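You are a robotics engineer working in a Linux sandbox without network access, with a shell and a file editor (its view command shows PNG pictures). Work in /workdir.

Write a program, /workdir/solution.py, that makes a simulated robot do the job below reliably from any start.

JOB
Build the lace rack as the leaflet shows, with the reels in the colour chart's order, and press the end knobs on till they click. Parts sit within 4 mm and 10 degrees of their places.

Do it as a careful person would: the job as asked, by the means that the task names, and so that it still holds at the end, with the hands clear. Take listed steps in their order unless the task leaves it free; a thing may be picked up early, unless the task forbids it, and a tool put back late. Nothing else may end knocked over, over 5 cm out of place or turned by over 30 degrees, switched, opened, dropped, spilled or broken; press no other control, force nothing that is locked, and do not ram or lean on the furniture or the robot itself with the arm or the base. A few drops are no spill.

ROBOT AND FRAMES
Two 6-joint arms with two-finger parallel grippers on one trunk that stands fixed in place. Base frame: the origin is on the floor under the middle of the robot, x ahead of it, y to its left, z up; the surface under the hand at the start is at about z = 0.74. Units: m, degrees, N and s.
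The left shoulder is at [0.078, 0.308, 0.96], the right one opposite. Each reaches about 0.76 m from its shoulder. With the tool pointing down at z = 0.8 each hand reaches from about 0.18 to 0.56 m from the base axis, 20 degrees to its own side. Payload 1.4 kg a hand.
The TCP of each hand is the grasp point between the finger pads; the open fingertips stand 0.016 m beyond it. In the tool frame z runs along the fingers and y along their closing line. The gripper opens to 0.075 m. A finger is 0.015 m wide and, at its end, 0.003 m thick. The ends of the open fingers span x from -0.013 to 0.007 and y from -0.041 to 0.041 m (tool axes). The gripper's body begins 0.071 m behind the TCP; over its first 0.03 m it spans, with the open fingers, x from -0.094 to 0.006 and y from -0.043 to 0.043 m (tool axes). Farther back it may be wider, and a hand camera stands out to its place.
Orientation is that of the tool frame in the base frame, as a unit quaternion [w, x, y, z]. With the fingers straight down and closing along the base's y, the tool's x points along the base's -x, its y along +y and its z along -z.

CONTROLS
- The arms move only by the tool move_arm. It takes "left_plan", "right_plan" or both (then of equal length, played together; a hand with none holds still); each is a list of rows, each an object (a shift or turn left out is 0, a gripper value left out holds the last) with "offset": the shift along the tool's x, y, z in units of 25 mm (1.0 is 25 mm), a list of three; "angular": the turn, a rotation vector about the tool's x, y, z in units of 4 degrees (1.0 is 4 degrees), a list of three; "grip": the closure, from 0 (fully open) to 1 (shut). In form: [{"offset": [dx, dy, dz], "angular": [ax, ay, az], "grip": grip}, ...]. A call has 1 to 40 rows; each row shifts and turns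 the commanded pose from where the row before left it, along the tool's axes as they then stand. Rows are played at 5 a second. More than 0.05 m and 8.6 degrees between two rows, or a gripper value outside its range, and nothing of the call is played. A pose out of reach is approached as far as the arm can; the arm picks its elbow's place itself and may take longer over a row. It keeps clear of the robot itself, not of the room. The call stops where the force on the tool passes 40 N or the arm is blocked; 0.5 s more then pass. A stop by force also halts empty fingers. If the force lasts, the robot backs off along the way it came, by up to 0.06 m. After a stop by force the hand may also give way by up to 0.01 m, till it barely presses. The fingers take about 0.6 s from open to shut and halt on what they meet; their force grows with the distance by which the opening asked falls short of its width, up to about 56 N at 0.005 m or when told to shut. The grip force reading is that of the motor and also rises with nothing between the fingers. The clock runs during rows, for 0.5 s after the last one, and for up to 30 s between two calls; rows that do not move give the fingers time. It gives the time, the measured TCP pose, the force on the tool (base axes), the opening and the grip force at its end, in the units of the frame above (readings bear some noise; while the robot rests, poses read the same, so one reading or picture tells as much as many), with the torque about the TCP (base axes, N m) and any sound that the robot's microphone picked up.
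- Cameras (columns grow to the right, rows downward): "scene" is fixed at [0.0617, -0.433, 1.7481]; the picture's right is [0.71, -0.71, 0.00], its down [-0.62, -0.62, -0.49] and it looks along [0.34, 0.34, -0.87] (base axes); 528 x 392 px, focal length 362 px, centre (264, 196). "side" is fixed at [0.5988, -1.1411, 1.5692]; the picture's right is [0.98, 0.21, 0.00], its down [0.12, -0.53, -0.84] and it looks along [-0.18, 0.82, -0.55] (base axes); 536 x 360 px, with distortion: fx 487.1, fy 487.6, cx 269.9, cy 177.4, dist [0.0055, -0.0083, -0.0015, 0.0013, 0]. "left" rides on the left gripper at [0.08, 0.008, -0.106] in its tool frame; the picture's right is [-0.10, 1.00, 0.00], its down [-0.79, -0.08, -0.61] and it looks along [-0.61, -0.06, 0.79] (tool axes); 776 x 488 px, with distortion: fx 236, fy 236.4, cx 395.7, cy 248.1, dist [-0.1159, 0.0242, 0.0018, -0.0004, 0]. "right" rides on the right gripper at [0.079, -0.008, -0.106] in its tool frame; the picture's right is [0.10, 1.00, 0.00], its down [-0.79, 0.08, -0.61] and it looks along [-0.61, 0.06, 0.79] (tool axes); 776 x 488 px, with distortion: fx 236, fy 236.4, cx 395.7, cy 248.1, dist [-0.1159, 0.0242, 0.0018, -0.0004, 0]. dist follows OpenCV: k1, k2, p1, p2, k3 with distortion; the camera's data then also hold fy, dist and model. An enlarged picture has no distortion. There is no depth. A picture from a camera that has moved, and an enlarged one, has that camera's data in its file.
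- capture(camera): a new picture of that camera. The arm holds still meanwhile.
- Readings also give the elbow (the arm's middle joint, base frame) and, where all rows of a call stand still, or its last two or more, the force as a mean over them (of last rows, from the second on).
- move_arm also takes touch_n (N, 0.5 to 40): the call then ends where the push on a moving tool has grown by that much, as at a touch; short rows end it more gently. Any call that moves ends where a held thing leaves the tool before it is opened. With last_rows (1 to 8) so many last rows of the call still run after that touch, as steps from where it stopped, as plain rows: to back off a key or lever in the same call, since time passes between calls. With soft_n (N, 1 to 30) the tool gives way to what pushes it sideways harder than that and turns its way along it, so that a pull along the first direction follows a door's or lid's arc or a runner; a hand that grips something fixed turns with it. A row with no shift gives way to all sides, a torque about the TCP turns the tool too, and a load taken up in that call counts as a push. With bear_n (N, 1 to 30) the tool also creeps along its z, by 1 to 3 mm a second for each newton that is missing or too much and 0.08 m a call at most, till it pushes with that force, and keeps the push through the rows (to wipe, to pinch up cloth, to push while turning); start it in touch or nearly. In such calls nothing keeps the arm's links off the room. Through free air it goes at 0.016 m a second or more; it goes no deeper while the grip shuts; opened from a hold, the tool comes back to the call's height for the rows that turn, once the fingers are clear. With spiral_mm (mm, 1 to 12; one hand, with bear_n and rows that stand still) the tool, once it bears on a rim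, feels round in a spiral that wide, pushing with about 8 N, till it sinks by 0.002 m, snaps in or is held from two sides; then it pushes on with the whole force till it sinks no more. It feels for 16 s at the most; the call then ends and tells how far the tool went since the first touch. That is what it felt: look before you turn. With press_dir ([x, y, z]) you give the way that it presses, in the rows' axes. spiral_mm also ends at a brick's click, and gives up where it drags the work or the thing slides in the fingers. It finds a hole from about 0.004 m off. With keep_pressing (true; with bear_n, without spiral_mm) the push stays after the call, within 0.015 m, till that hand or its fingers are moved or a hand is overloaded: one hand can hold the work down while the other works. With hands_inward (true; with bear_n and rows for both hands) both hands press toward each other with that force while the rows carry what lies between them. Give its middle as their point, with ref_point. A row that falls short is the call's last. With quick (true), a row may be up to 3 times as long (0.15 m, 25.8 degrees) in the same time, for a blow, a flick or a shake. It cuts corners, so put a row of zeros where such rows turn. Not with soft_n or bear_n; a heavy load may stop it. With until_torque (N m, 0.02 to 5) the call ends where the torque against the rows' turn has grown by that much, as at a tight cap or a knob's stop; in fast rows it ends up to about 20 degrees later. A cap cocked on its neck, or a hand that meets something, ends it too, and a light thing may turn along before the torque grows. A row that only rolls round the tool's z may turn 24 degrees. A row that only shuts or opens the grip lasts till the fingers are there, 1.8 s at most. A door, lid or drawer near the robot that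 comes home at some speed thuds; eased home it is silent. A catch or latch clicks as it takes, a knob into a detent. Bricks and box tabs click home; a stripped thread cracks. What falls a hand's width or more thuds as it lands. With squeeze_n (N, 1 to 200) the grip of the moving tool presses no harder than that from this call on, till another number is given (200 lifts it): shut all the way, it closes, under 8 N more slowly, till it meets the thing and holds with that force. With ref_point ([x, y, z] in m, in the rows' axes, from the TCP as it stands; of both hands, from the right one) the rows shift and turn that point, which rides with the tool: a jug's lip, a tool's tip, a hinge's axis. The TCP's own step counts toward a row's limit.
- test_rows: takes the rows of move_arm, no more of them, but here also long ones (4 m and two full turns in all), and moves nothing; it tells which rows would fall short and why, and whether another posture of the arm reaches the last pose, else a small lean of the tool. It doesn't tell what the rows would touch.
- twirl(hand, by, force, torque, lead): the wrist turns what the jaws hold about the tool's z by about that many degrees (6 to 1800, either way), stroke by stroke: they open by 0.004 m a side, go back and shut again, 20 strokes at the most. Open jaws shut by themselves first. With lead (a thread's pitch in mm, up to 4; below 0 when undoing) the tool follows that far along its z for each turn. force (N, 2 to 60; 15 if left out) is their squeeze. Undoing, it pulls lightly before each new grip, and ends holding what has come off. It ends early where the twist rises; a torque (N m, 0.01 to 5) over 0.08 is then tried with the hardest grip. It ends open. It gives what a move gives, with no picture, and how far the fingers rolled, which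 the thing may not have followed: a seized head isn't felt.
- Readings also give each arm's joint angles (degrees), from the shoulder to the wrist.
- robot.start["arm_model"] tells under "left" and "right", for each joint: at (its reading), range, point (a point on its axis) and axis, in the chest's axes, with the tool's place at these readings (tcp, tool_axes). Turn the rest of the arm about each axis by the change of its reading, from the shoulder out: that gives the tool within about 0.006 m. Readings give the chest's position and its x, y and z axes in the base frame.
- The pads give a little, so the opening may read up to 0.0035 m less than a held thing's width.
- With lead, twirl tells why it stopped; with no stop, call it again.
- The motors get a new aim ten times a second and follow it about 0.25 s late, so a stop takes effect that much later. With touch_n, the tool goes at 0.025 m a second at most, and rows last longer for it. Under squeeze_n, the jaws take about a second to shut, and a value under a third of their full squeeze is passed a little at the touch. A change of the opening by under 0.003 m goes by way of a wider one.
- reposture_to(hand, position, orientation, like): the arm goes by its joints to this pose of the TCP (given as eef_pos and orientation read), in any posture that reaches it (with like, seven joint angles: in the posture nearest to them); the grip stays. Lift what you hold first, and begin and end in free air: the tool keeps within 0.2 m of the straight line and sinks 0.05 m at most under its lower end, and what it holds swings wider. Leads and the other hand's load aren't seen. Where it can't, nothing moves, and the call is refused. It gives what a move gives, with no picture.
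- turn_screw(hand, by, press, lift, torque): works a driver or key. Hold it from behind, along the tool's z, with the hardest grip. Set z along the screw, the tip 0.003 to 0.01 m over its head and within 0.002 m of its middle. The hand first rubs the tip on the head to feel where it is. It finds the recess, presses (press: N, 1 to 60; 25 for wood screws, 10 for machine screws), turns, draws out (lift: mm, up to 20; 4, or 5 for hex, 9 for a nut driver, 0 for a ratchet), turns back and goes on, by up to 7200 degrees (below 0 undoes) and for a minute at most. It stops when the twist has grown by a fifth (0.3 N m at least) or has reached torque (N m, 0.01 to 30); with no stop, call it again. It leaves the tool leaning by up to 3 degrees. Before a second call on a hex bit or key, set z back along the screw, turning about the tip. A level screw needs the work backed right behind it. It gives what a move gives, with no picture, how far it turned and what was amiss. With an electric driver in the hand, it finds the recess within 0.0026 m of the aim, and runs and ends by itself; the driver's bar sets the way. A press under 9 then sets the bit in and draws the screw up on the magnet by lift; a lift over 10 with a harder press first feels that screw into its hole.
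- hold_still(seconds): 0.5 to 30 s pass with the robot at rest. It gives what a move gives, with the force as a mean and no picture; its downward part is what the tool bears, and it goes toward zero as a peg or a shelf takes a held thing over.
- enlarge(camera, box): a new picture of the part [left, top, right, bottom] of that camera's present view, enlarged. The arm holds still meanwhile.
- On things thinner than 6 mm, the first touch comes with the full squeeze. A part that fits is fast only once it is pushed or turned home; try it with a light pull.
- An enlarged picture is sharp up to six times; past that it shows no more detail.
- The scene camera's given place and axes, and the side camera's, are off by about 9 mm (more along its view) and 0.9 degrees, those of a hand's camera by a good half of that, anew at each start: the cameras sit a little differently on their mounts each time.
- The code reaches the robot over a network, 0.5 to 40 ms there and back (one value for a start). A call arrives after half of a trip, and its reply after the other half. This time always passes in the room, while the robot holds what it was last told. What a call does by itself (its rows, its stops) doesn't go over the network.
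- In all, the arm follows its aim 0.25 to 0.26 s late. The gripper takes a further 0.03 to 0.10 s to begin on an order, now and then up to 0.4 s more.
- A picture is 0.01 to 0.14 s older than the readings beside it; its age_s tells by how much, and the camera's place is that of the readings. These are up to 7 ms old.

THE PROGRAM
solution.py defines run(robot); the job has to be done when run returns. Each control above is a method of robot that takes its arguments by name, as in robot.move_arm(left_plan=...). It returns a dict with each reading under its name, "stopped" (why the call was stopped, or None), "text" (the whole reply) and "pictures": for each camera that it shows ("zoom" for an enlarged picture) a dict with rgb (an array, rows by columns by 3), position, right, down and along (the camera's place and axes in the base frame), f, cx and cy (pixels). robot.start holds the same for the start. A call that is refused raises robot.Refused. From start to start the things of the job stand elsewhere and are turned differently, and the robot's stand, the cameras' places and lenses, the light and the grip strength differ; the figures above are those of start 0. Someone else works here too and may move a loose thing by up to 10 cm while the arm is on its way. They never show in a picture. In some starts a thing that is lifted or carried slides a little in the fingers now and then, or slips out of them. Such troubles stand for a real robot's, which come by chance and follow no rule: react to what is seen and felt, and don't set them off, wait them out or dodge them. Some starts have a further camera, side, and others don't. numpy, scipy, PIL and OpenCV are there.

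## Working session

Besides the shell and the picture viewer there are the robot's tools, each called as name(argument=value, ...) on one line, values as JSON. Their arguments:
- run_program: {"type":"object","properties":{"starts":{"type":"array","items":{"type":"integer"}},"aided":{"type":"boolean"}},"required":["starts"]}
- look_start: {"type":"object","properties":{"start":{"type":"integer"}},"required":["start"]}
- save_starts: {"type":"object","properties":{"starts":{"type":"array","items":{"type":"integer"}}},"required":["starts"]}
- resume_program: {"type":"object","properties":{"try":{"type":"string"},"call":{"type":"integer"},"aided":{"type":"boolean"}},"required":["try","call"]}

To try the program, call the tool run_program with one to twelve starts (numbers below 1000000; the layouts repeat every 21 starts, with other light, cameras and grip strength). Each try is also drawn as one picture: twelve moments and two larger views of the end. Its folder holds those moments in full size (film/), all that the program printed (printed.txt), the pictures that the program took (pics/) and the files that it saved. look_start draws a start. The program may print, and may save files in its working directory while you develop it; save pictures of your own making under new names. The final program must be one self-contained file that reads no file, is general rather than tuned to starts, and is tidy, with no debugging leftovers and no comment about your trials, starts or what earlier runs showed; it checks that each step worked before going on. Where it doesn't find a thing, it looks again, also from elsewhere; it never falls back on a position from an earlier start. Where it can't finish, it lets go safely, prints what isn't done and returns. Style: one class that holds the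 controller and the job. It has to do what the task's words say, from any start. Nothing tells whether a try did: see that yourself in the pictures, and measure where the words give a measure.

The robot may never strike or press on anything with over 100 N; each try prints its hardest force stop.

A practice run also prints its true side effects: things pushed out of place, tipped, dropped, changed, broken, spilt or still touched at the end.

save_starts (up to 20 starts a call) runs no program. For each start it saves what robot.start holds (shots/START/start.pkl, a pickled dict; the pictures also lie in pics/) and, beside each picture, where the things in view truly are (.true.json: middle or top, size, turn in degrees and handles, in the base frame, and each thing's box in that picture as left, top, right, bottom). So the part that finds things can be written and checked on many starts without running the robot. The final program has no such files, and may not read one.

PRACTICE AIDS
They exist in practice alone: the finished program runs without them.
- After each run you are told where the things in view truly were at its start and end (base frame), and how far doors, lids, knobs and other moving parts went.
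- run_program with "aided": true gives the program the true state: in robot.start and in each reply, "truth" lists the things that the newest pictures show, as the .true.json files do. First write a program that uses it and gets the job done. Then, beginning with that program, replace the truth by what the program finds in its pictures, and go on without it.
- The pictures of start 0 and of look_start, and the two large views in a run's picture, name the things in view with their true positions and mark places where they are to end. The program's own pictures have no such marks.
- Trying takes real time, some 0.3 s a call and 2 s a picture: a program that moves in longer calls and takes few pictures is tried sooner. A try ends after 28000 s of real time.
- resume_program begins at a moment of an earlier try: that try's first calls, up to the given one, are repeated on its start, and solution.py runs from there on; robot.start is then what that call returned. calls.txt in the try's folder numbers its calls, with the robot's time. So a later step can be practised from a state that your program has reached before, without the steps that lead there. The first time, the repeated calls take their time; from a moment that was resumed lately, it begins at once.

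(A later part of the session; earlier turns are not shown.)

View /workdir/runs/021_start112/film.png

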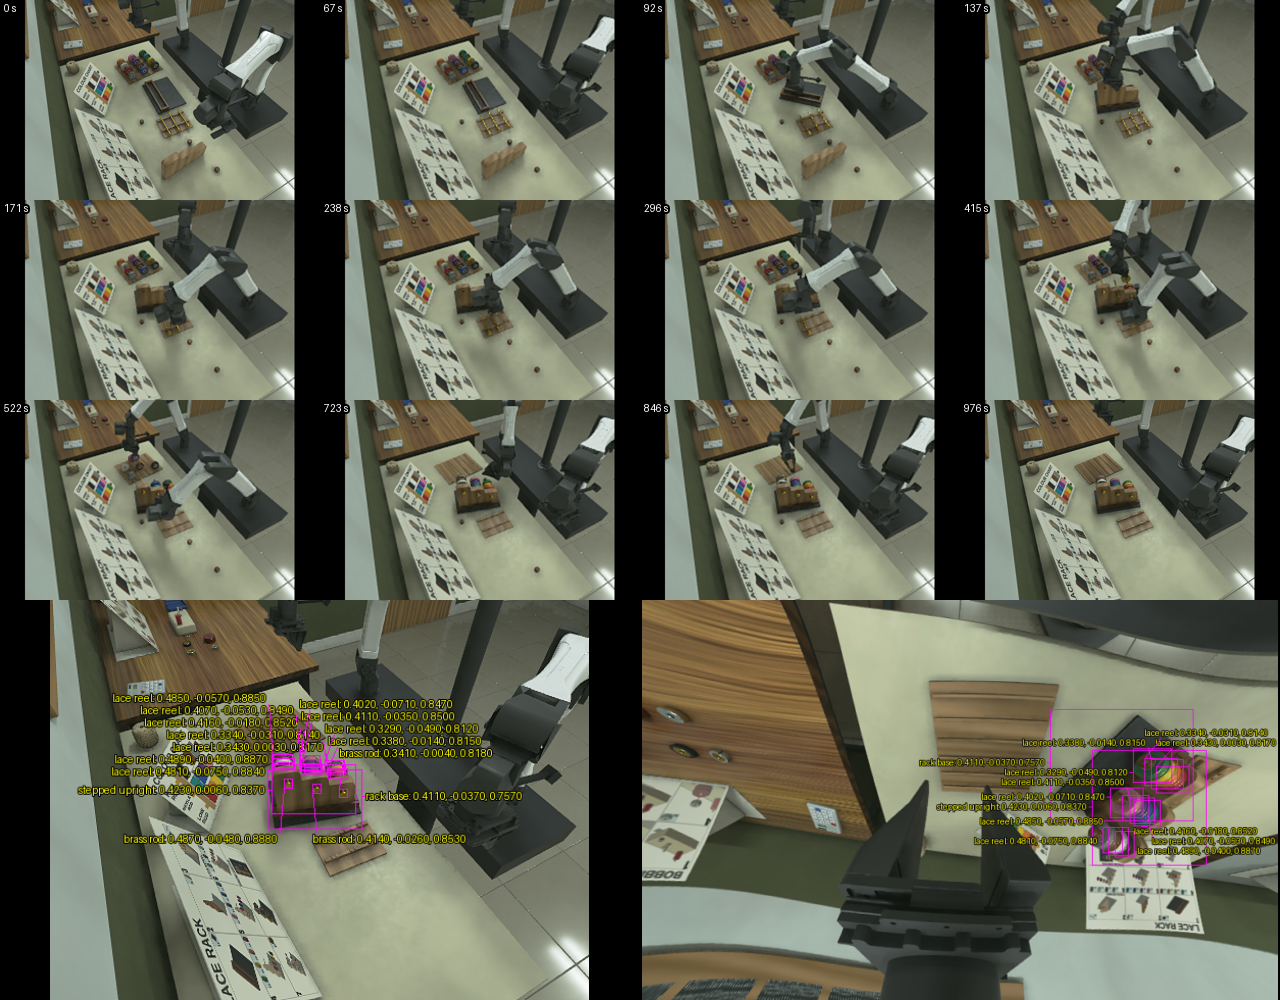

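```bash
cd /workdir; ls; wc -l dev/src/*.py dev/*.py; cat solution.py
```

```text
dev
pics
runs
shots
solution.py
start0
   608 dev/src/10_geom.py
   221 dev/src/20_belief.py
   122 dev/src/30_motion.py
   190 dev/src/40_find.py
   485 dev/src/50_job.py
     2 dev/build.py
    22 dev/cal.py
    15 dev/cal2.py
    22 dev/cal3.py
    29 dev/cam.py
    16 dev/cand.py
    91 dev/dbg.py
    83 dev/edge.py
    25 dev/f1.py
    27 dev/f2.py
    14 dev/f3.py
  1626 dev/job.py
  1190 dev/job_prev.py
    23 dev/kin.py
    16 dev/kin2.py
    49 dev/lib0.py
    21 dev/lib1.py
    16 dev/m1.py
    26 dev/m10.py
    32 dev/m11.py
    23 dev/m12.py
     7 dev/m13.py
    14 dev/m14.py
    11 dev/m15.py
    20 dev/m16.py
    11 dev/m17.py
    11 dev/m18.py
    23 dev/m2.py
    13 dev/m3.py
     6 dev/m4.py
    25 dev/m5.py
    15 dev/m6.py
     9 dev/m7.py
     9 dev/m8.py
    22 dev/m9.py
    46 dev/mock.py
    23 dev/mods.py
    15 dev/mont.py
     4 dev/p1.py
    24 dev/p2.py
    22 dev/p3.py
    24 dev/r1.py
    14 dev/r2.py
    13 dev/r3.py
    13 dev/rch.py
    18 dev/rch2.py
     7 dev/sv.py
    79 dev/t1.py
    19 dev/t2.py
    11 dev/z1.py
     7 dev/z2.py
    23 dev/z3.py
    37 dev/z4.py
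     9 dev/z5.py
  5598 total
import sys; sys.path.insert(0,'/workdir/dev')
from dbg import *
def run(robot):
    s=Dbg(robot)
    try: s.build()
    except Exception: s.say('CRASH',traceback.format_exc()); print(traceback.format_exc()[-600:])
```

```bash
cd /workdir; cat dev/src/10_geom.py dev/src/20_belief.py
```

```text
"""Builds the lace rack with two soft arms and their hand cameras.

One Kalman filter holds the errors of the arms and cameras and the pose of every part. Parts are found
by colour and measured by fitting their edges. Each part is measured against its place, in one picture,
just before it goes in, and is looked at again afterwards.

The rack's own axes: x runs along the rods to their tips, y toward the high step, z up.
"""
from contextlib import contextmanager
from functools import lru_cache
from types import SimpleNamespace

import cv2
import numpy as np
from scipy.optimize import linear_sum_assignment
from scipy.sparse import coo_matrix
from scipy.sparse.csgraph import dijkstra
from scipy.spatial import ConvexHull

MM, DEG = 0.001, np.pi / 180
X, Y, Z = np.eye(3)
inv, norm = np.linalg.inv, np.linalg.norm
TABLE = 0.74

# The rack, as the leaflet and the colour chart show it: rods from low to high, reels from the upright out.
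CHART = (('red', 'orange', 'yellow', 'green'), ('teal', 'blue', 'purple', 'pink'), ('black', 'white', 'brown', 'grey'))
REELS = [colour for row in CHART for colour in row]
RODS = ['low rod', 'middle rod', 'high rod']
KNOBS = ['first knob', 'second knob', 'third knob']
PLATE, WALL, SLOT = 12 * MM, 34 * MM, -47.7 * MM
HOLES = np.array([[0, -75, 68], [0, 0, 103], [0, 75, 138]]) * MM
CRADLES = {'reel tray': np.array([(x, y, 36) for x in (-82.5, -27.5, 27.5, 82.5) for y in (-90, 0, 90)]) * MM,
           'rod tray': np.array([(4, y, 24) for y in (-55, 0, 55)]) * MM}
BOARD_HALF, ROD_HALF, HEAD, REEL_HALF, KNOB_HALF = np.array([14, 65.5, 17, 9, 10.5]) * MM

# Colours beside the table's: log red / green, log blue / green, log brightness.
TINTS = {'slate': (-0.07, 0.12, -1.0), 'walnut': (0.24, -0.15, -0.75), 'oak': (0.19, -0.2, -0.65),
         'brass': (0.18, -0.55, -0.4), 'red': (0.74, 0.05, -0.8), 'orange': (0.5, -0.34, -0.42),
         'yellow': (0.13, -0.83, -0.38), 'green': (-0.48, -0.22, -0.8), 'teal': (-0.67, 0.15, -0.67),
         'blue': (-0.27, 0.6, -0.75), 'purple': (0.25, 0.62, -0.74), 'pink': (0.44, 0.31, -0.3),
         'black': (-0.04, 0.06, -1.06), 'white': (-0.02, 0.09, 0.11), 'brown': (0.24, -0.13, -0.95),
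         'grey': (-0.03, 0.09, -0.29)}
FINISH = {'base': ['slate', 'walnut'], 'upright': ['oak'], **dict.fromkeys(RODS, ['brass']),
          **dict.fromkeys(KNOBS, ['walnut']), **{reel: [reel] for reel in REELS},
          'reel tray': ['oak'] + REELS, 'rod tray': ['oak', 'brass']}

# The arms: each joint's axis and the link that follows it, its range, stiffness and lag from friction.
SIDE, OTHER = {'left': 1, 'right': -1}, {'left': 'right', 'right': 'left'}
AXES = (Z, Y, Y, Y, X, Z)
LINKS = np.array([[20, 0, 0], [0, 0, 264], [-60, 0, 245], [0, 0, 74], [0, 0, 166.3], [44, 0, 0]]) * MM
LOWEST, HIGHEST = np.array([[-100, -60, 24, -84, -84, -114], [100, 110, 160, 84, 84, 114]]) * DEG
STIFFNESS = np.array([80, 80, 80, 10, 10, 10.])
LAG = np.array([0.28, 0.72, 0.5, 0.42, 0.45, 0.31]) * DEG
OPEN = 75 * MM

# Places of the base (x, y, yaw) at which the left hand reaches all rods' heads and the right hand their tips.
STATIONS = np.array([[370, 70, -97], [390, 40, -98], [410, 10, -104], [410, -10, -105]]) * [MM, MM, DEG]


class Trouble(Exception):
    """A step did not work."""


# ---------------------------------------------------------------- poses and kinematics

def unit(v):
    return v / np.maximum(norm(v, axis=-1, keepdims=True), 1e-12)


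def pose(place=(0, 0, 0), turn=(0, 0, 0)):
    """The 4 x 4 pose with this place and this rotation vector or matrix."""
    turn = np.asarray(turn, float)
    out = np.eye(4)
    out[:3, :3] = turn if turn.ndim == 2 else cv2.Rodrigues(turn)[0]
    out[:3, 3] = place
    return out


def spin(axis, degrees):
    return pose(turn=axis * degrees * DEG)


def nudge(step):
    return pose(step[:3], step[3:])


def gap(a, b):
    """The shift and turn, in a's axes, that take pose a to pose b."""
    step = inv(a) @ b
    return np.r_[step[:3, 3], cv2.Rodrigues(step[:3, :3])[0].ravel()]


def apply(frame, points):
    return points @ frame[:3, :3].T + frame[:3, 3]


def skew(v):
    return np.array([[0, -v[2], v[1]], [v[2], 0, -v[0]], [-v[1], v[0], 0]])


def seen_from(child):
    """The matrix that turns a small motion of a frame into that of a child fixed in it."""
    back = child[:3, :3].T
    out = np.zeros((6, 6))
    out[:3, :3] = out[3:, 3:] = back
    out[:3, 3:] = -back @ skew(child[:3, 3])
    return out


def heading(frame):
    """The direction of a frame's x axis on the table, in degrees."""
    return np.arctan2(frame[1, 0], frame[0, 0]) / DEG


def downward(place, yaw=0, tilt=0):
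    """The tool pointing down, and by tilt toward the direction yaw, with its camera trailing."""
    return pose(place) @ spin(Z, yaw) @ spin(Y, 180 - tilt)


def spread(shift, turn):
    """Standard deviations of a pose, given in mm and degrees."""
    return np.r_[np.broadcast_to(shift, 3) * MM, np.broadcast_to(turn, 3) * DEG]


def forward(hand, joints):
    """The tool's pose, and how it moves in its own axes with each joint."""
    turn, place = np.eye(3), np.array([0.06, 0.3 * SIDE[hand], 0.96])
    axes, pivots = np.zeros((2, 6, 3))
    for i in range(6):
        axes[i], pivots[i] = turn @ AXES[i], place
        turn = turn @ cv2.Rodrigues(AXES[i] * joints[i])[0]
        place = place + turn @ LINKS[i]
    return pose(place, turn), np.c_[np.cross(axes, place - pivots) @ turn, axes @ turn].T


def inverse(hand, tool):
    """The joint angles for a tool pose; the elbow comes out straight where the pose is too far."""
    x, y, z = apply(tool, -LINKS[4] - LINKS[5]) - [0.06, 0.3 * SIDE[hand], 0.96]
    azimuth = np.arctan2(y, x)
    turn = cv2.Rodrigues(-Z * azimuth)[0] @ tool[:3, :3]
    pitch = np.arctan2(-turn[0, 2], -turn[2, 2]) + np.pi
    out, up = np.hypot(x, y) - LINKS[0, 0] - LINKS[3, 2] * np.sin(pitch), z - LINKS[3, 2] * np.cos(pitch)
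    upper, fore = norm(LINKS[1]), norm(LINKS[2])
    bend = np.arccos(np.clip((out ** 2 + up ** 2 - upper ** 2 - fore ** 2) / (2 * upper * fore), -1, 1))
    shoulder = np.arctan2(out, up) - np.arctan2(fore * np.sin(bend), upper + fore * np.cos(bend))
    elbow = bend + np.arctan2(-LINKS[2, 0], LINKS[2, 2])
    return np.array([azimuth, shoulder, elbow, pitch - shoulder - elbow,
                     -np.arcsin(np.clip(turn[1, 2], -1, 1)), np.arctan2(turn[1, 0], turn[1, 1])])


def leeway(joints):
    """The degrees left to the nearest end of a joint's range."""
    return np.minimum(joints - LOWEST, HIGHEST - joints).min() / DEG


def eased(count):
    """Fractions of a way that start and end gently."""
    return np.sin(np.arange(1, count + 1) / count * np.pi / 2) ** 2


# ---------------------------------------------------------------- shapes (sizes in mm)
# An edge sample is a row: place, tangent, the normals of its two faces, 1 if it only shows as an outline,
# and the number of its edge.
# A solid is a convex body, given by its planes.

def straight(a, b, one, other, count, outline=1):
    a, b = np.asarray(a, float), np.asarray(b, float)
    along = (np.arange(count)[:, None] + 0.5) / count
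    return np.c_[(a + along * (b - a)) * MM, np.tile(np.r_[unit(b - a), unit(one), unit(other), outline], (count, 1))]


def circle(x, radius, one, other, count=24, outline=1, at=(0, 0, 0)):
    """A ring round the x axis; the faces' normals are given as (axial, radial)."""
    angle = np.arange(count) * 2 * np.pi / count
    out = np.c_[0 * angle, np.cos(angle), np.sin(angle)]
    faces = [unit(axial * X + radial * out) for axial, radial in (one, other)]
    return np.c_[(x * X + radius * out) * MM + at, np.cross(X, out), faces[0], faces[1], np.full(count, outline)]


def flanks(start, end, radius, count, eye):
    """The two outlines of a cylinder round the x axis."""
    distance = max(np.hypot(eye[1], eye[2]) / MM, 1e-6)
    angles = np.arctan2(eye[2], eye[1]) + np.array([1, -1]) * np.arccos(min(radius / distance, 1))
    rows = []
    for angle in angles:
        out = np.array([0, np.cos(angle), np.sin(angle)])
        face = unit(eye) if distance > 1.2 * radius else -unit(eye)
        rows.append(straight(start * X + radius * out, end * X + radius * out, face, face, count, 0))
    return rows


def solid(points):
    planes = np.unique(ConvexHull(np.asarray(points) * MM).equations.round(5), axis=0)
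    return np.resize(planes, (18, 4))


def moved(solids, frame):
    """The solids of a body that stands at this pose."""
    return solids @ inv(frame)


def box(xs, ys, zs):
    return solid([(x, y, z) for x in xs for y in ys for z in zs])


def drum(start, end, radius):
    angles = np.arange(12) * np.pi / 6
    return solid([(x, radius * np.cos(a), radius * np.sin(a)) for x in (start, end) for a in angles])


def lattice(xs, ys, zs):
    return np.stack(np.meshgrid(xs, ys, zs, indexing='ij'), -1).reshape(-1, 3) * MM


def hoops(xs, radius, count=8):
    return np.vstack([circle(x, radius, (1, 0), (1, 0), count)[:, :3] for x in xs])


def numbered(edges, first=0):
    return np.vstack([np.c_[edge, np.full(len(edge), first + i)] for i, edge in enumerate(edges)] + [np.zeros((0, 14))])


def shape(edges, solids, skin, cylinders=(), weight=0.0, middle=(0, 0, 0), contents=()):
    """A part's model: edge samples, solids, points on its skin, cylinders, weight in N, centre of mass."""
    return SimpleNamespace(edges=numbered(edges), solids=np.array(solids), skin=skin, cylinders=cylinders,
                           weight=weight, middle=np.array(middle) * MM, filled=np.array(solids + list(contents)))


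def rim(length, width):
    """Points round a rectangle on the table, given by its half sizes."""
    return np.vstack([lattice((-length, length), np.linspace(-width, width, 15), [0]),
                      lattice(np.linspace(-length, length, 13)[1:-1], (-width, width), [0])])


def base_shape():
    slot, edges, solids = SLOT / MM, [], [box((-92.5, 92.5), (-128, 128), (0, 12))]
    for side in (1, -1):
        for out, along, half, length, count in ((side * X, Y, 92.5, 124, 24), (side * Y, X, 128, 88, 18)):
            for inset, z, one, other in ((2, 12, Z, Z + out), (0, 10, Z + out, out), (0, 2, out, out - Z),
                                         (2, 0, out - Z, -Z)):
                mid = out * (half - inset) + z * Z
                edges.append(straight(mid - length * along, mid + length * along, one, other, count))
        out, end = side * X, side * Y
        for half, z, one, other, outline, length in ((26.2, 34, out, Z, 1, 124), (26.2, 12, out, out, 0, 124),
                                                     (14.5, 32, Z - out, -out, 1, 112),
                                                     (16.5, 34, Z, Z - out, 1, 112)):
            x = slot + side * half
            edges.append(straight((x, -length, z), (x, length, z), one, other, 20, outline))
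        edges += [straight((slot - 26, side * 125, 34), (slot + 26, side * 125, 34), end, Z, 6),
                  straight((slot - 26, side * 125, 12), (slot + 26, side * 125, 12), end, end, 6, 0),
                  straight((slot - 14, side * 113.5, 32), (slot + 14, side * 113.5, 32), Z - end, -end, 4)]
        edges += [straight((slot + side * 26.2, k * 125, 12), (slot + side * 26.2, k * 125, 34), out, k * Y, 4)
                  for k in (1, -1)]
        solids += [box((slot + side * 14.5, slot + side * 26.2), (-125, 125), (0, 34)),
                   box((slot - 15, slot + 15), (side * 113.5, side * 125), (0, 34))]
    return shape(edges, solids, rim(92.5, 128))


def upright_shape():
    def corner(y, z, start):
        return [(y + 20 * np.cos(a), z + 20 * np.sin(a)) for a in np.linspace(start, start - 90, 4) * DEG]

    outline = ([(-112.5, 0)] + corner(-92.5, 78, 180) + [(-37.5, 98)] + corner(-17.5, 113, 180) + [(37.5, 133)]
               + corner(57.5, 148, 180) + corner(92.5, 148, 90) + [(112.5, 0), (-112.5, 0)])
    edges = []
    for side in (1, -1):
        for (y0, z0), (y1, z1) in zip(outline, outline[1:]):
            edges.append(straight((side * 14, y0, z0), (side * 14, y1, z1), side * X, np.array([0, z0 - z1, y1 - y0]),
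                                  int(np.hypot(y1 - y0, z1 - z0) / 7) + 1))
        edges += [circle(side * 14, 5.5, (side, 0), (side, 0), 16, 0, hole) for hole in HOLES]
    steps = ([(-112.5, 0), (-37.5, 0), (-37.5, 98)] + corner(-92.5, 78, 180),
             [(-37.5, 0), (37.5, 0), (37.5, 133)] + corner(-17.5, 113, 180),
             [(37.5, 0), (112.5, 0)] + corner(57.5, 148, 180) + corner(92.5, 148, 90))
    solids = [solid([(x, y, z) for x in (-14, 14) for y, z in step]) for step in steps]
    return shape(edges, solids, lattice((-14, 14), np.linspace(-112.5, 112.5, 12), (0, 45, 90)), (), 4.3, (0, 13, 70))


def turned(profile, count, creases=()):
    """The rings and cylinders of a turned part, from the corners (x, radius) of its profile."""
    faces = [(-1, 0)] + [(r0 - r1, x1 - x0) for (x0, r0), (x1, r1) in zip(profile, profile[1:])] + [(1, 0)]
    rings = [circle(x, r, faces[i], faces[i + 1], count, i not in creases) for i, (x, r) in enumerate(profile)]
    return rings, [(x0, x1, r0, int((x1 - x0) / 5) + 4) for (x0, r0), (x1, r1) in zip(profile, profile[1:])
                   if r0 == r1 and x1 - x0 > 3]


def rod_shape():
    edges, cylinders = turned([(-65.5, 7.9), (-63.5, 9.9), (-49.5, 9.9), (-48.5, 8.9), (-48.5, 4), (63.7, 4), (65.5, 2.5)], 20)
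    return shape(edges[:4] + edges[5:], [drum(-65.5, -48.5, 10), drum(-48.5, 65.5, 4)],
                 np.vstack([hoops((-65, -49), 10), hoops(np.linspace(-40, 65, 8), 4, 4)]), cylinders, 0.9, (-26, 0, 0))


def reel_shape():
    edges, cylinders = turned([(-9, 29), (-7.8, 29), (-7.8, 27.6), (7.8, 27.6), (7.8, 29), (9, 29)], 40)
    for side in (1, -1):
        face = (side, 0)
        edges += [circle(side * 9, 13.5, face, face, 20, 0), circle(side * 9, 7, face, (0, -1), 16)]
    return shape(edges[:2] + edges[4:], [drum(-9, 9, 27)], hoops((-9, 9), 29, 12), cylinders, 0.3)


def tray_shape(length, width, cradles, content, marks):
    """A board of these half sizes, with a content's solids and some of its edges in each cradle."""
    edges = [np.c_[mark[:, :3] + cradle, mark[:, 3:]] for cradle in cradles for mark in marks]
    for out, along, half, span in ((X, Y, length, width), (-X, Y, length, width), (Y, X, width, length),
                                   (-Y, X, width, length)):
        for z, other in ((6, Z), (0, -Z)):
            edges.append(straight(out * half - along * span + z * Z, out * half + along * span + z * Z, out, other,
                                  int(span / 4)))
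    return shape(edges, [box((-length, length), (-width, width), (0, 6))], rim(length, width),
                 contents=[moved(each, pose(cradle)) for cradle in cradles for each in content.solids])


def knob_shape():
    edges, cylinders = turned([(-10.5, 7.5), (-6.5, 11.3), (10.5, 11.3)], 28, [0])
    return shape(edges, [drum(-8.5, 10.5, 11)], hoops((-10.5, 10.5), 11.3), cylinders, 0.1)
< truncated lines 315-553 >
...d)))[:min(1500, (middle > 0.4).sum())]
    yaws = np.arange(0, 360, 360 if abs(rest[2, 0]) > 0.9 else 6 if size > 0.1 else 20) * DEG
    spots = np.c_[np.repeat(grid[best, :2], len(yaws), 0), np.tile(yaws, len(best))]
    for used, kept in ((12, 8000), (32, 2500), (96, 1000)):
        spots = spots[np.argsort(-score(spots, used))[:kept]]
    found = []
    while len(spots) and len(found) < count:
        spot, scale = spots[0], np.array([margin, margin, 3 * margin / size]) / 2
        for shrink in (1, 0.5, 0.25):
            near = np.vstack([spot, spot + rng.normal(size=(80, 3)) * scale * shrink])
            scores = score(near, 96)
            spot = near[np.argmax(scores)]
        found.append((scores.max(), spot))
        other_way = np.cos(spots[:, 2] - spots[0, 2]) < 0.7 if size > 0.1 else False
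        spots = spots[(norm(spots[:, :2] - spots[0, :2], axis=1) > max(size / 4, 25 * MM)) | other_way]
    return found


# ---------------------------------------------------------------- the base's way over the table

def spot_of(frame):
    return np.r_[frame[:2, 3], heading(frame) * DEG]


def room_round_base(spots, points):
    """How far the nearest of these points is from the base's rim, at each spot of the base."""
    local = (points[:, 0] - spots[..., :1] + 1j * (points[:, 1] - spots[..., 1:2])) * np.exp(-1j * spots[..., 2:])
    return np.maximum(np.abs(local.real) - 92.5 * MM, np.abs(local.imag) - 128 * MM).min(-1, initial=1)


def plan_slide(start, fixed, movable):
    """The spots that lead the base to a station, well clear of fixed points and if it can of movable ones."""
    def apart(spot):
        miss = spots - spot
        return np.hypot(norm(miss[..., :2], axis=-1), 0.25 * np.sin(miss[..., 2] / 2)) / (10 * MM)

    spots = lattice(np.arange(260, 660, 10), np.arange(-200, 250, 10), np.arange(-180, 180, 7.5)) * [1, 1, DEG / MM]
    size = (40, 45, 48)
    rooms = [np.concatenate([room_round_base(some, points) for some in np.split(spots, 40)]) for points in (fixed, movable)]
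    far = spots[:, 0] + np.abs(np.cos(spots[:, 2])) * 92.5 * MM + np.abs(np.sin(spots[:, 2])) * 128 * MM
    toll = (1 + (np.maximum(25 * MM - rooms[0], 0) / (5 * MM)) ** 2 + 2.0 * (rooms[1] < 20 * MM)
            + (np.maximum(0.33 - spots[:, 0], 0) / (10 * MM)) ** 2 + np.maximum(far - 0.57, 0) / (20 * MM))
    cells = np.arange(len(spots))
    steps = np.rint(lattice((-1, 0, 1), (-1, 0, 1), (-1, 0, 1))[:13] / MM).astype(int)
    ends = [np.ravel_multi_index(np.unravel_index(cells, size) + step[:, None], size, ('clip', 'clip', 'wrap'))
            for step in steps]
    costs = [norm(step * [1, 1, 1.6]) * (toll + toll[end]) / 2 for step, end in zip(steps, ends)]
    first = int(np.argmin(apart(start)))
    graph = coo_matrix((np.concatenate(costs), (np.tile(cells, 13), np.concatenate(ends))), (len(cells),) * 2)
    cost, before = dijkstra(graph, False, first, True)
    cost += 6 * np.min([apart(station) for station in STATIONS], 0) ** 2 + 8 * toll
    cost[first] -= 25
    way = [int(np.argmin(cost))]
    while way[-1] != first:
        way.append(before[way[-1]])
    return np.vstack([start, spots[way[-2::-1]] if len(way) > 1 else spots[:0]])
class LaceRack:
    """The controller and the job."""

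    # Each arm's share of the filter, with how far off it may be at first.
    ERRORS = {'joints': np.array([1.2, 1.2, 1.2, 3, 3, 3]) * DEG, 'sag': np.array([0, 0.02, 0.03, 0.06, 0.06, 0]),
              'stand': np.full(3, 3 * MM), 'tool': spread((2, 2, 2), 0.5), 'wobble': spread(1.2, 0.3),
              'camera': spread((4, 4, 7), 0.5)}

    def __init__(self, robot):
        self.robot, self.rng = robot, np.random.default_rng(0)
        self.slots, sizes = {}, []
        shares = [((hand, kind), size) for hand in SIDE for kind, size in self.ERRORS.items()]
        for key, size in shares + [(name, np.zeros(6)) for name in SHAPES]:
            self.slots[key] = slice(len(sizes), len(sizes) + len(size))
            sizes += list(size)
        self.state, self.cover = np.zeros(len(sizes)), np.diag(np.square(sizes))
        self.parent, self.local, self.known, self.arms = {}, {}, set(), {}
        for hand in SIDE:
            tool, picture = self.read_tool(robot.start, hand), robot.start['pictures'][hand]
            self.arms[hand] = SimpleNamespace(
                joints=inverse(hand, tool), command=tool, width=OPEN, held=None, sense=np.zeros(6),
                lead=np.array([-LAG, LAG]), push=np.zeros(6), mount=inv(tool) @ self.read_camera(picture),
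                lens=self.make_view(hand, picture), table=None, shut=False, origin=None, way_out=None)
        self.steadied, self.heard = None, ''

    # ------------------------------------------------------------ what is where

    @staticmethod
    def read_tool(reply, hand):
        w, *axis = unit(np.array(reply[hand + '_orientation'], float))
        return pose(reply[hand + '_eef_pos'], np.eye(3) + 2 * w * skew(axis) + 2 * skew(axis) @ skew(axis))

    @staticmethod
    def read_camera(picture):
        left, _, right = np.linalg.svd(np.array([picture['right'], picture['down'], picture['along']]).T)
        return pose(picture['position'], left @ right)

    def error(self, hand, kind):
        return self.state[self.slots[hand, kind]]

    def chain(self, name):
        """The true pose of a hand, of (hand, 'camera') or of a part, and how it moves with the filter's state."""
        if name is None:
            return np.eye(4), np.zeros((6, len(self.state)))
        if name in SIDE:
            joints = self.arms[name].joints
            lever = self.levers(name, joints)
            flange, motion = forward(name, joints + self.error(name, 'joints') + lever * self.error(name, 'sag'))
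            rates = np.zeros((6, len(self.state)))
            rates[:, self.slots[name, 'joints']], rates[:, self.slots[name, 'sag']] = motion, motion * lever
            rates[:3, self.slots[name, 'stand']] = flange[:3, :3].T
            rates[:, self.slots[name, 'tool']] = rates[:, self.slots[name, 'wobble']] = np.eye(6)
            tool = nudge(self.error(name, 'tool') + self.error(name, 'wobble'))
            return pose(self.error(name, 'stand')) @ flange @ tool, rates
        parent, local = (self.parent[name], self.local[name]) if name in SHAPES else (name[0], self.arms[name[0]].mount)
        frame, rates = self.chain(parent)
        local = local @ nudge(self.state[self.slots[name]])
        rates = seen_from(local) @ rates
        rates[:, self.slots[name]] = np.eye(6)
        return frame @ local, rates

    @staticmethod
    def levers(hand, joints):
        tool, motion = forward(hand, joints)
        return tool[2, :3] @ motion[:3]

    def where(self, name, seen_by=None):
        return inv(self.chain(seen_by)[0]) @ self.chain(name)[0]

    def joints_for(self, hand, tool):
        """The joint readings at which the tool truly has this pose."""
        flange = pose(-self.error(hand, 'stand')) @ tool @ inv(nudge(self.error(hand, 'tool') + self.error(hand, 'wobble')))
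        joints = inverse(hand, flange) - self.error(hand, 'joints')
        return joints - self.levers(hand, joints) * self.error(hand, 'sag')

    def tool_at(self, hand, joints):
        """The true pose of the tool at these joint readings."""
        true = joints + self.error(hand, 'joints') + self.levers(hand, joints) * self.error(hand, 'sag')
        return (pose(self.error(hand, 'stand')) @ forward(hand, true)[0]
                @ nudge(self.error(hand, 'tool') + self.error(hand, 'wobble')))

    def put(self, name, parent, local, doubt, axes=None):
        """Starts a part's estimate afresh: on the table (parent None), in a hand or on another part."""
        slot = self.slots[name]
        self.parent[name], self.local[name] = parent, local
        self.state[slot] = self.cover[slot] = self.cover[:, slot] = 0
        self.known.add(name)
        self.loosen(name, doubt, axes)

    def lose(self, name):
        """Notes that a part is not where it was thought to be, and gives up the step."""
        self.known.discard(name)
        raise Trouble('the %s is not where it was' % name)

    def attach(self, name, parent, nominal=None, kept=np.ones(6)):
        """Hands a part over to a new parent. In all but the kept motions it takes the nominal pose there."""
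        placed, rates = self.relative(name, parent)
        local = placed if nominal is None else nudge(kept * gap(np.eye(4), placed @ inv(nominal))) @ nominal
        change, slot = np.eye(len(self.state)), self.slots[name]
        change[slot] = seen_from(local) * kept @ seen_from(inv(placed)) @ rates
        self.parent[name], self.local[name], self.state[slot] = parent, local, 0
        self.cover = change @ self.cover @ change.T

    def loosen(self, key, doubt, axes=None):
        """Adds doubt to an estimate, in its own axes or in those given."""
        root = np.diag(doubt) if axes is None else seen_from(inv(axes) @ self.where(key)) * doubt
        self.cover[self.slots[key], self.slots[key]] += root @ root.T

    def take_joints(self, hand, joints):
        """Notes a new reading. The play in the joints forgets itself as the arm moves."""
        arm, slot = self.arms[hand], self.slots[hand, 'wobble']
        kept = np.exp(-np.maximum(np.abs(joints - arm.joints) - 0.15 * DEG, 0).sum() / (25 * DEG))
        self.state[slot] *= kept
        self.cover[slot] *= kept
        self.cover[:, slot] *= kept
        self.loosen((hand, 'wobble'), self.ERRORS['wobble'] * np.sqrt(1 - kept ** 2))
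        arm.joints = joints

    def solids(self, leave_out=()):
        """The solids of all known parts but those left out, in the base frame."""
        found = [moved(SHAPES[name].solids, self.where(name)) for name in sorted(self.known - set(leave_out))]
        return np.vstack(found + [TABLE_SOLID[None]])

    def outline(self, names):
        """Points on the skin of those of these parts that are known."""
        return np.vstack([apply(self.where(name), SHAPES[name].skin) for name in names if name in self.known]
                         + [np.zeros((0, 3))])

    def hand_solids(self, hand):
        return moved(finger_shape(self.arms[hand].width).solids, self.where(hand))

    # ------------------------------------------------------------ measuring

    @staticmethod
    def make_view(hand, picture):
        return SimpleNamespace(hand=hand, rgb=picture['rgb'], fx=picture['f'], fy=picture.get('fy', picture['f']),
                               cx=picture['cx'], cy=picture['cy'], dist=picture.get('dist', np.zeros(5)), blurred={})

    def window(self, hand, points, border=12):
        """The part of a hand's view that shows these points, or None where that is most of it."""
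        lens = self.arms[hand].lens
        pixels = project(lens, apply(inv(self.where((hand, 'camera'))), points))
        pixels, size = pixels[pixels[:, 0] > 0], np.array(lens.rgb.shape[1::-1])
        part = max(((np.ptp(pixels, axis=0) + 2 * border) / size).max(), 1 / 5) if len(pixels) else 1
        if part > 0.6:
            return None
        corner = np.clip((pixels.min(0) + pixels.max(0) - part * size) / 2, 0, (1 - part) * size)
        return [int(v) for v in np.r_[corner, corner + part * size]]

    def picture(self, hand, window=None):
        """A picture from a hand's camera, enlarged if a window is given."""
        arm = self.arms[hand]
        if window:
            picture = self.robot.enlarge(camera=hand, box=window)['pictures']['zoom']
        else:
            picture = self.robot.capture(camera=hand)['pictures'][hand]
        self.take_joints(hand, inverse(hand, self.read_camera(picture) @ inv(arm.mount)))
        view = self.make_view(hand, picture)
        view.joints, view.width = arm.joints, arm.width
        return view

    def in_front(self, view, leave_out=()):
        """All that may hide a part, in the camera's axes."""
        hands = [self.hand_solids(hand) - [0, 0, 0, 1.5 * MM] for hand in SIDE]
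        parts = self.solids(leave_out)[:-1] + [0, 0, 0, 0.3 * MM]
        return moved(np.vstack(hands + [parts]), inv(self.where((view.hand, 'camera'))))

    def relative(self, name, seen_by):
        """A pose in another's axes, and how it moves with the filter's state."""
        (frame, rates), (origin, origin_rates) = self.chain(name), self.chain(seen_by)
        placed = inv(origin) @ frame
        return placed, rates - seen_from(placed) @ origin_rates

    def match(self, view, name):
        """Fits a part's edges, or the hand's own fingers, to a picture without changing the estimate."""
        own = name in SIDE
        placed, rates = self.relative(name, (view.hand, 'camera'))
        noise = np.diag(spread(0.25, 0.12) ** 2)
        fit = fit_edges(view, finger_shape(self.arms[name].width) if own else SHAPES[name], placed,
                        rates @ self.cover @ rates.T + noise, None if own else self.in_front(view, [name]), self.rng)
        if fit:
            fit.name, fit.camera, fit.noise = name, (view.hand, 'camera'), noise
        return fit

    def accept(self, fit):
        """Updates the filter with a fit."""
        before = self.state.copy()
        for _ in range(3):
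            placed, rates = self.relative(fit.name, fit.camera)
            shared = self.cover @ rates.T
            gain = shared @ inv(np.eye(6) + fit.information @ (rates @ shared + fit.noise))
            miss = gap(placed, fit.pose) + rates @ (self.state - before)
            self.state = before + gain @ (fit.information @ miss + fit.pull)
        self.cover = self.cover - gain @ fit.information @ shared.T
        self.cover = (self.cover + self.cover.T) / 2

    def measure(self, view, name, least=0.45):
        """Measures a part in a picture, and tells whether it is there. A held part may have slid in the fingers."""
        fit = self.match(view, name)
        if self.parent.get(name) == view.hand:
            cover = self.cover.copy()
            self.loosen(name, spread((4, 0.5, 4), (2, 9, 2)), self.where(view.hand))
            slid = self.match(view, name)
            if slid and (not fit or fit.surprise > 5 or slid.support > fit.support + 0.1):
                self.note('  SLID', name)
                fit = slid
            else:
                self.cover = cover
        good = fit is not None and fit.support >= least and fit.surprise < 6
        if good:
            self.accept(fit)
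        return good

    def close_up(self, hand, names):
        points = np.vstack([apply(self.where(name), SHAPES[name].edges[:, :3]) for name in names])
        return self.picture(hand, self.window(hand, points))

    def look(self, hand, names, points=None):
        """Takes a picture, enlarged on the points or else on the parts, and returns the parts that it confirms."""
        view = self.close_up(hand, names) if points is None else self.picture(hand, self.window(hand, points))
        return [name for name in names if self.measure(view, name)]
```

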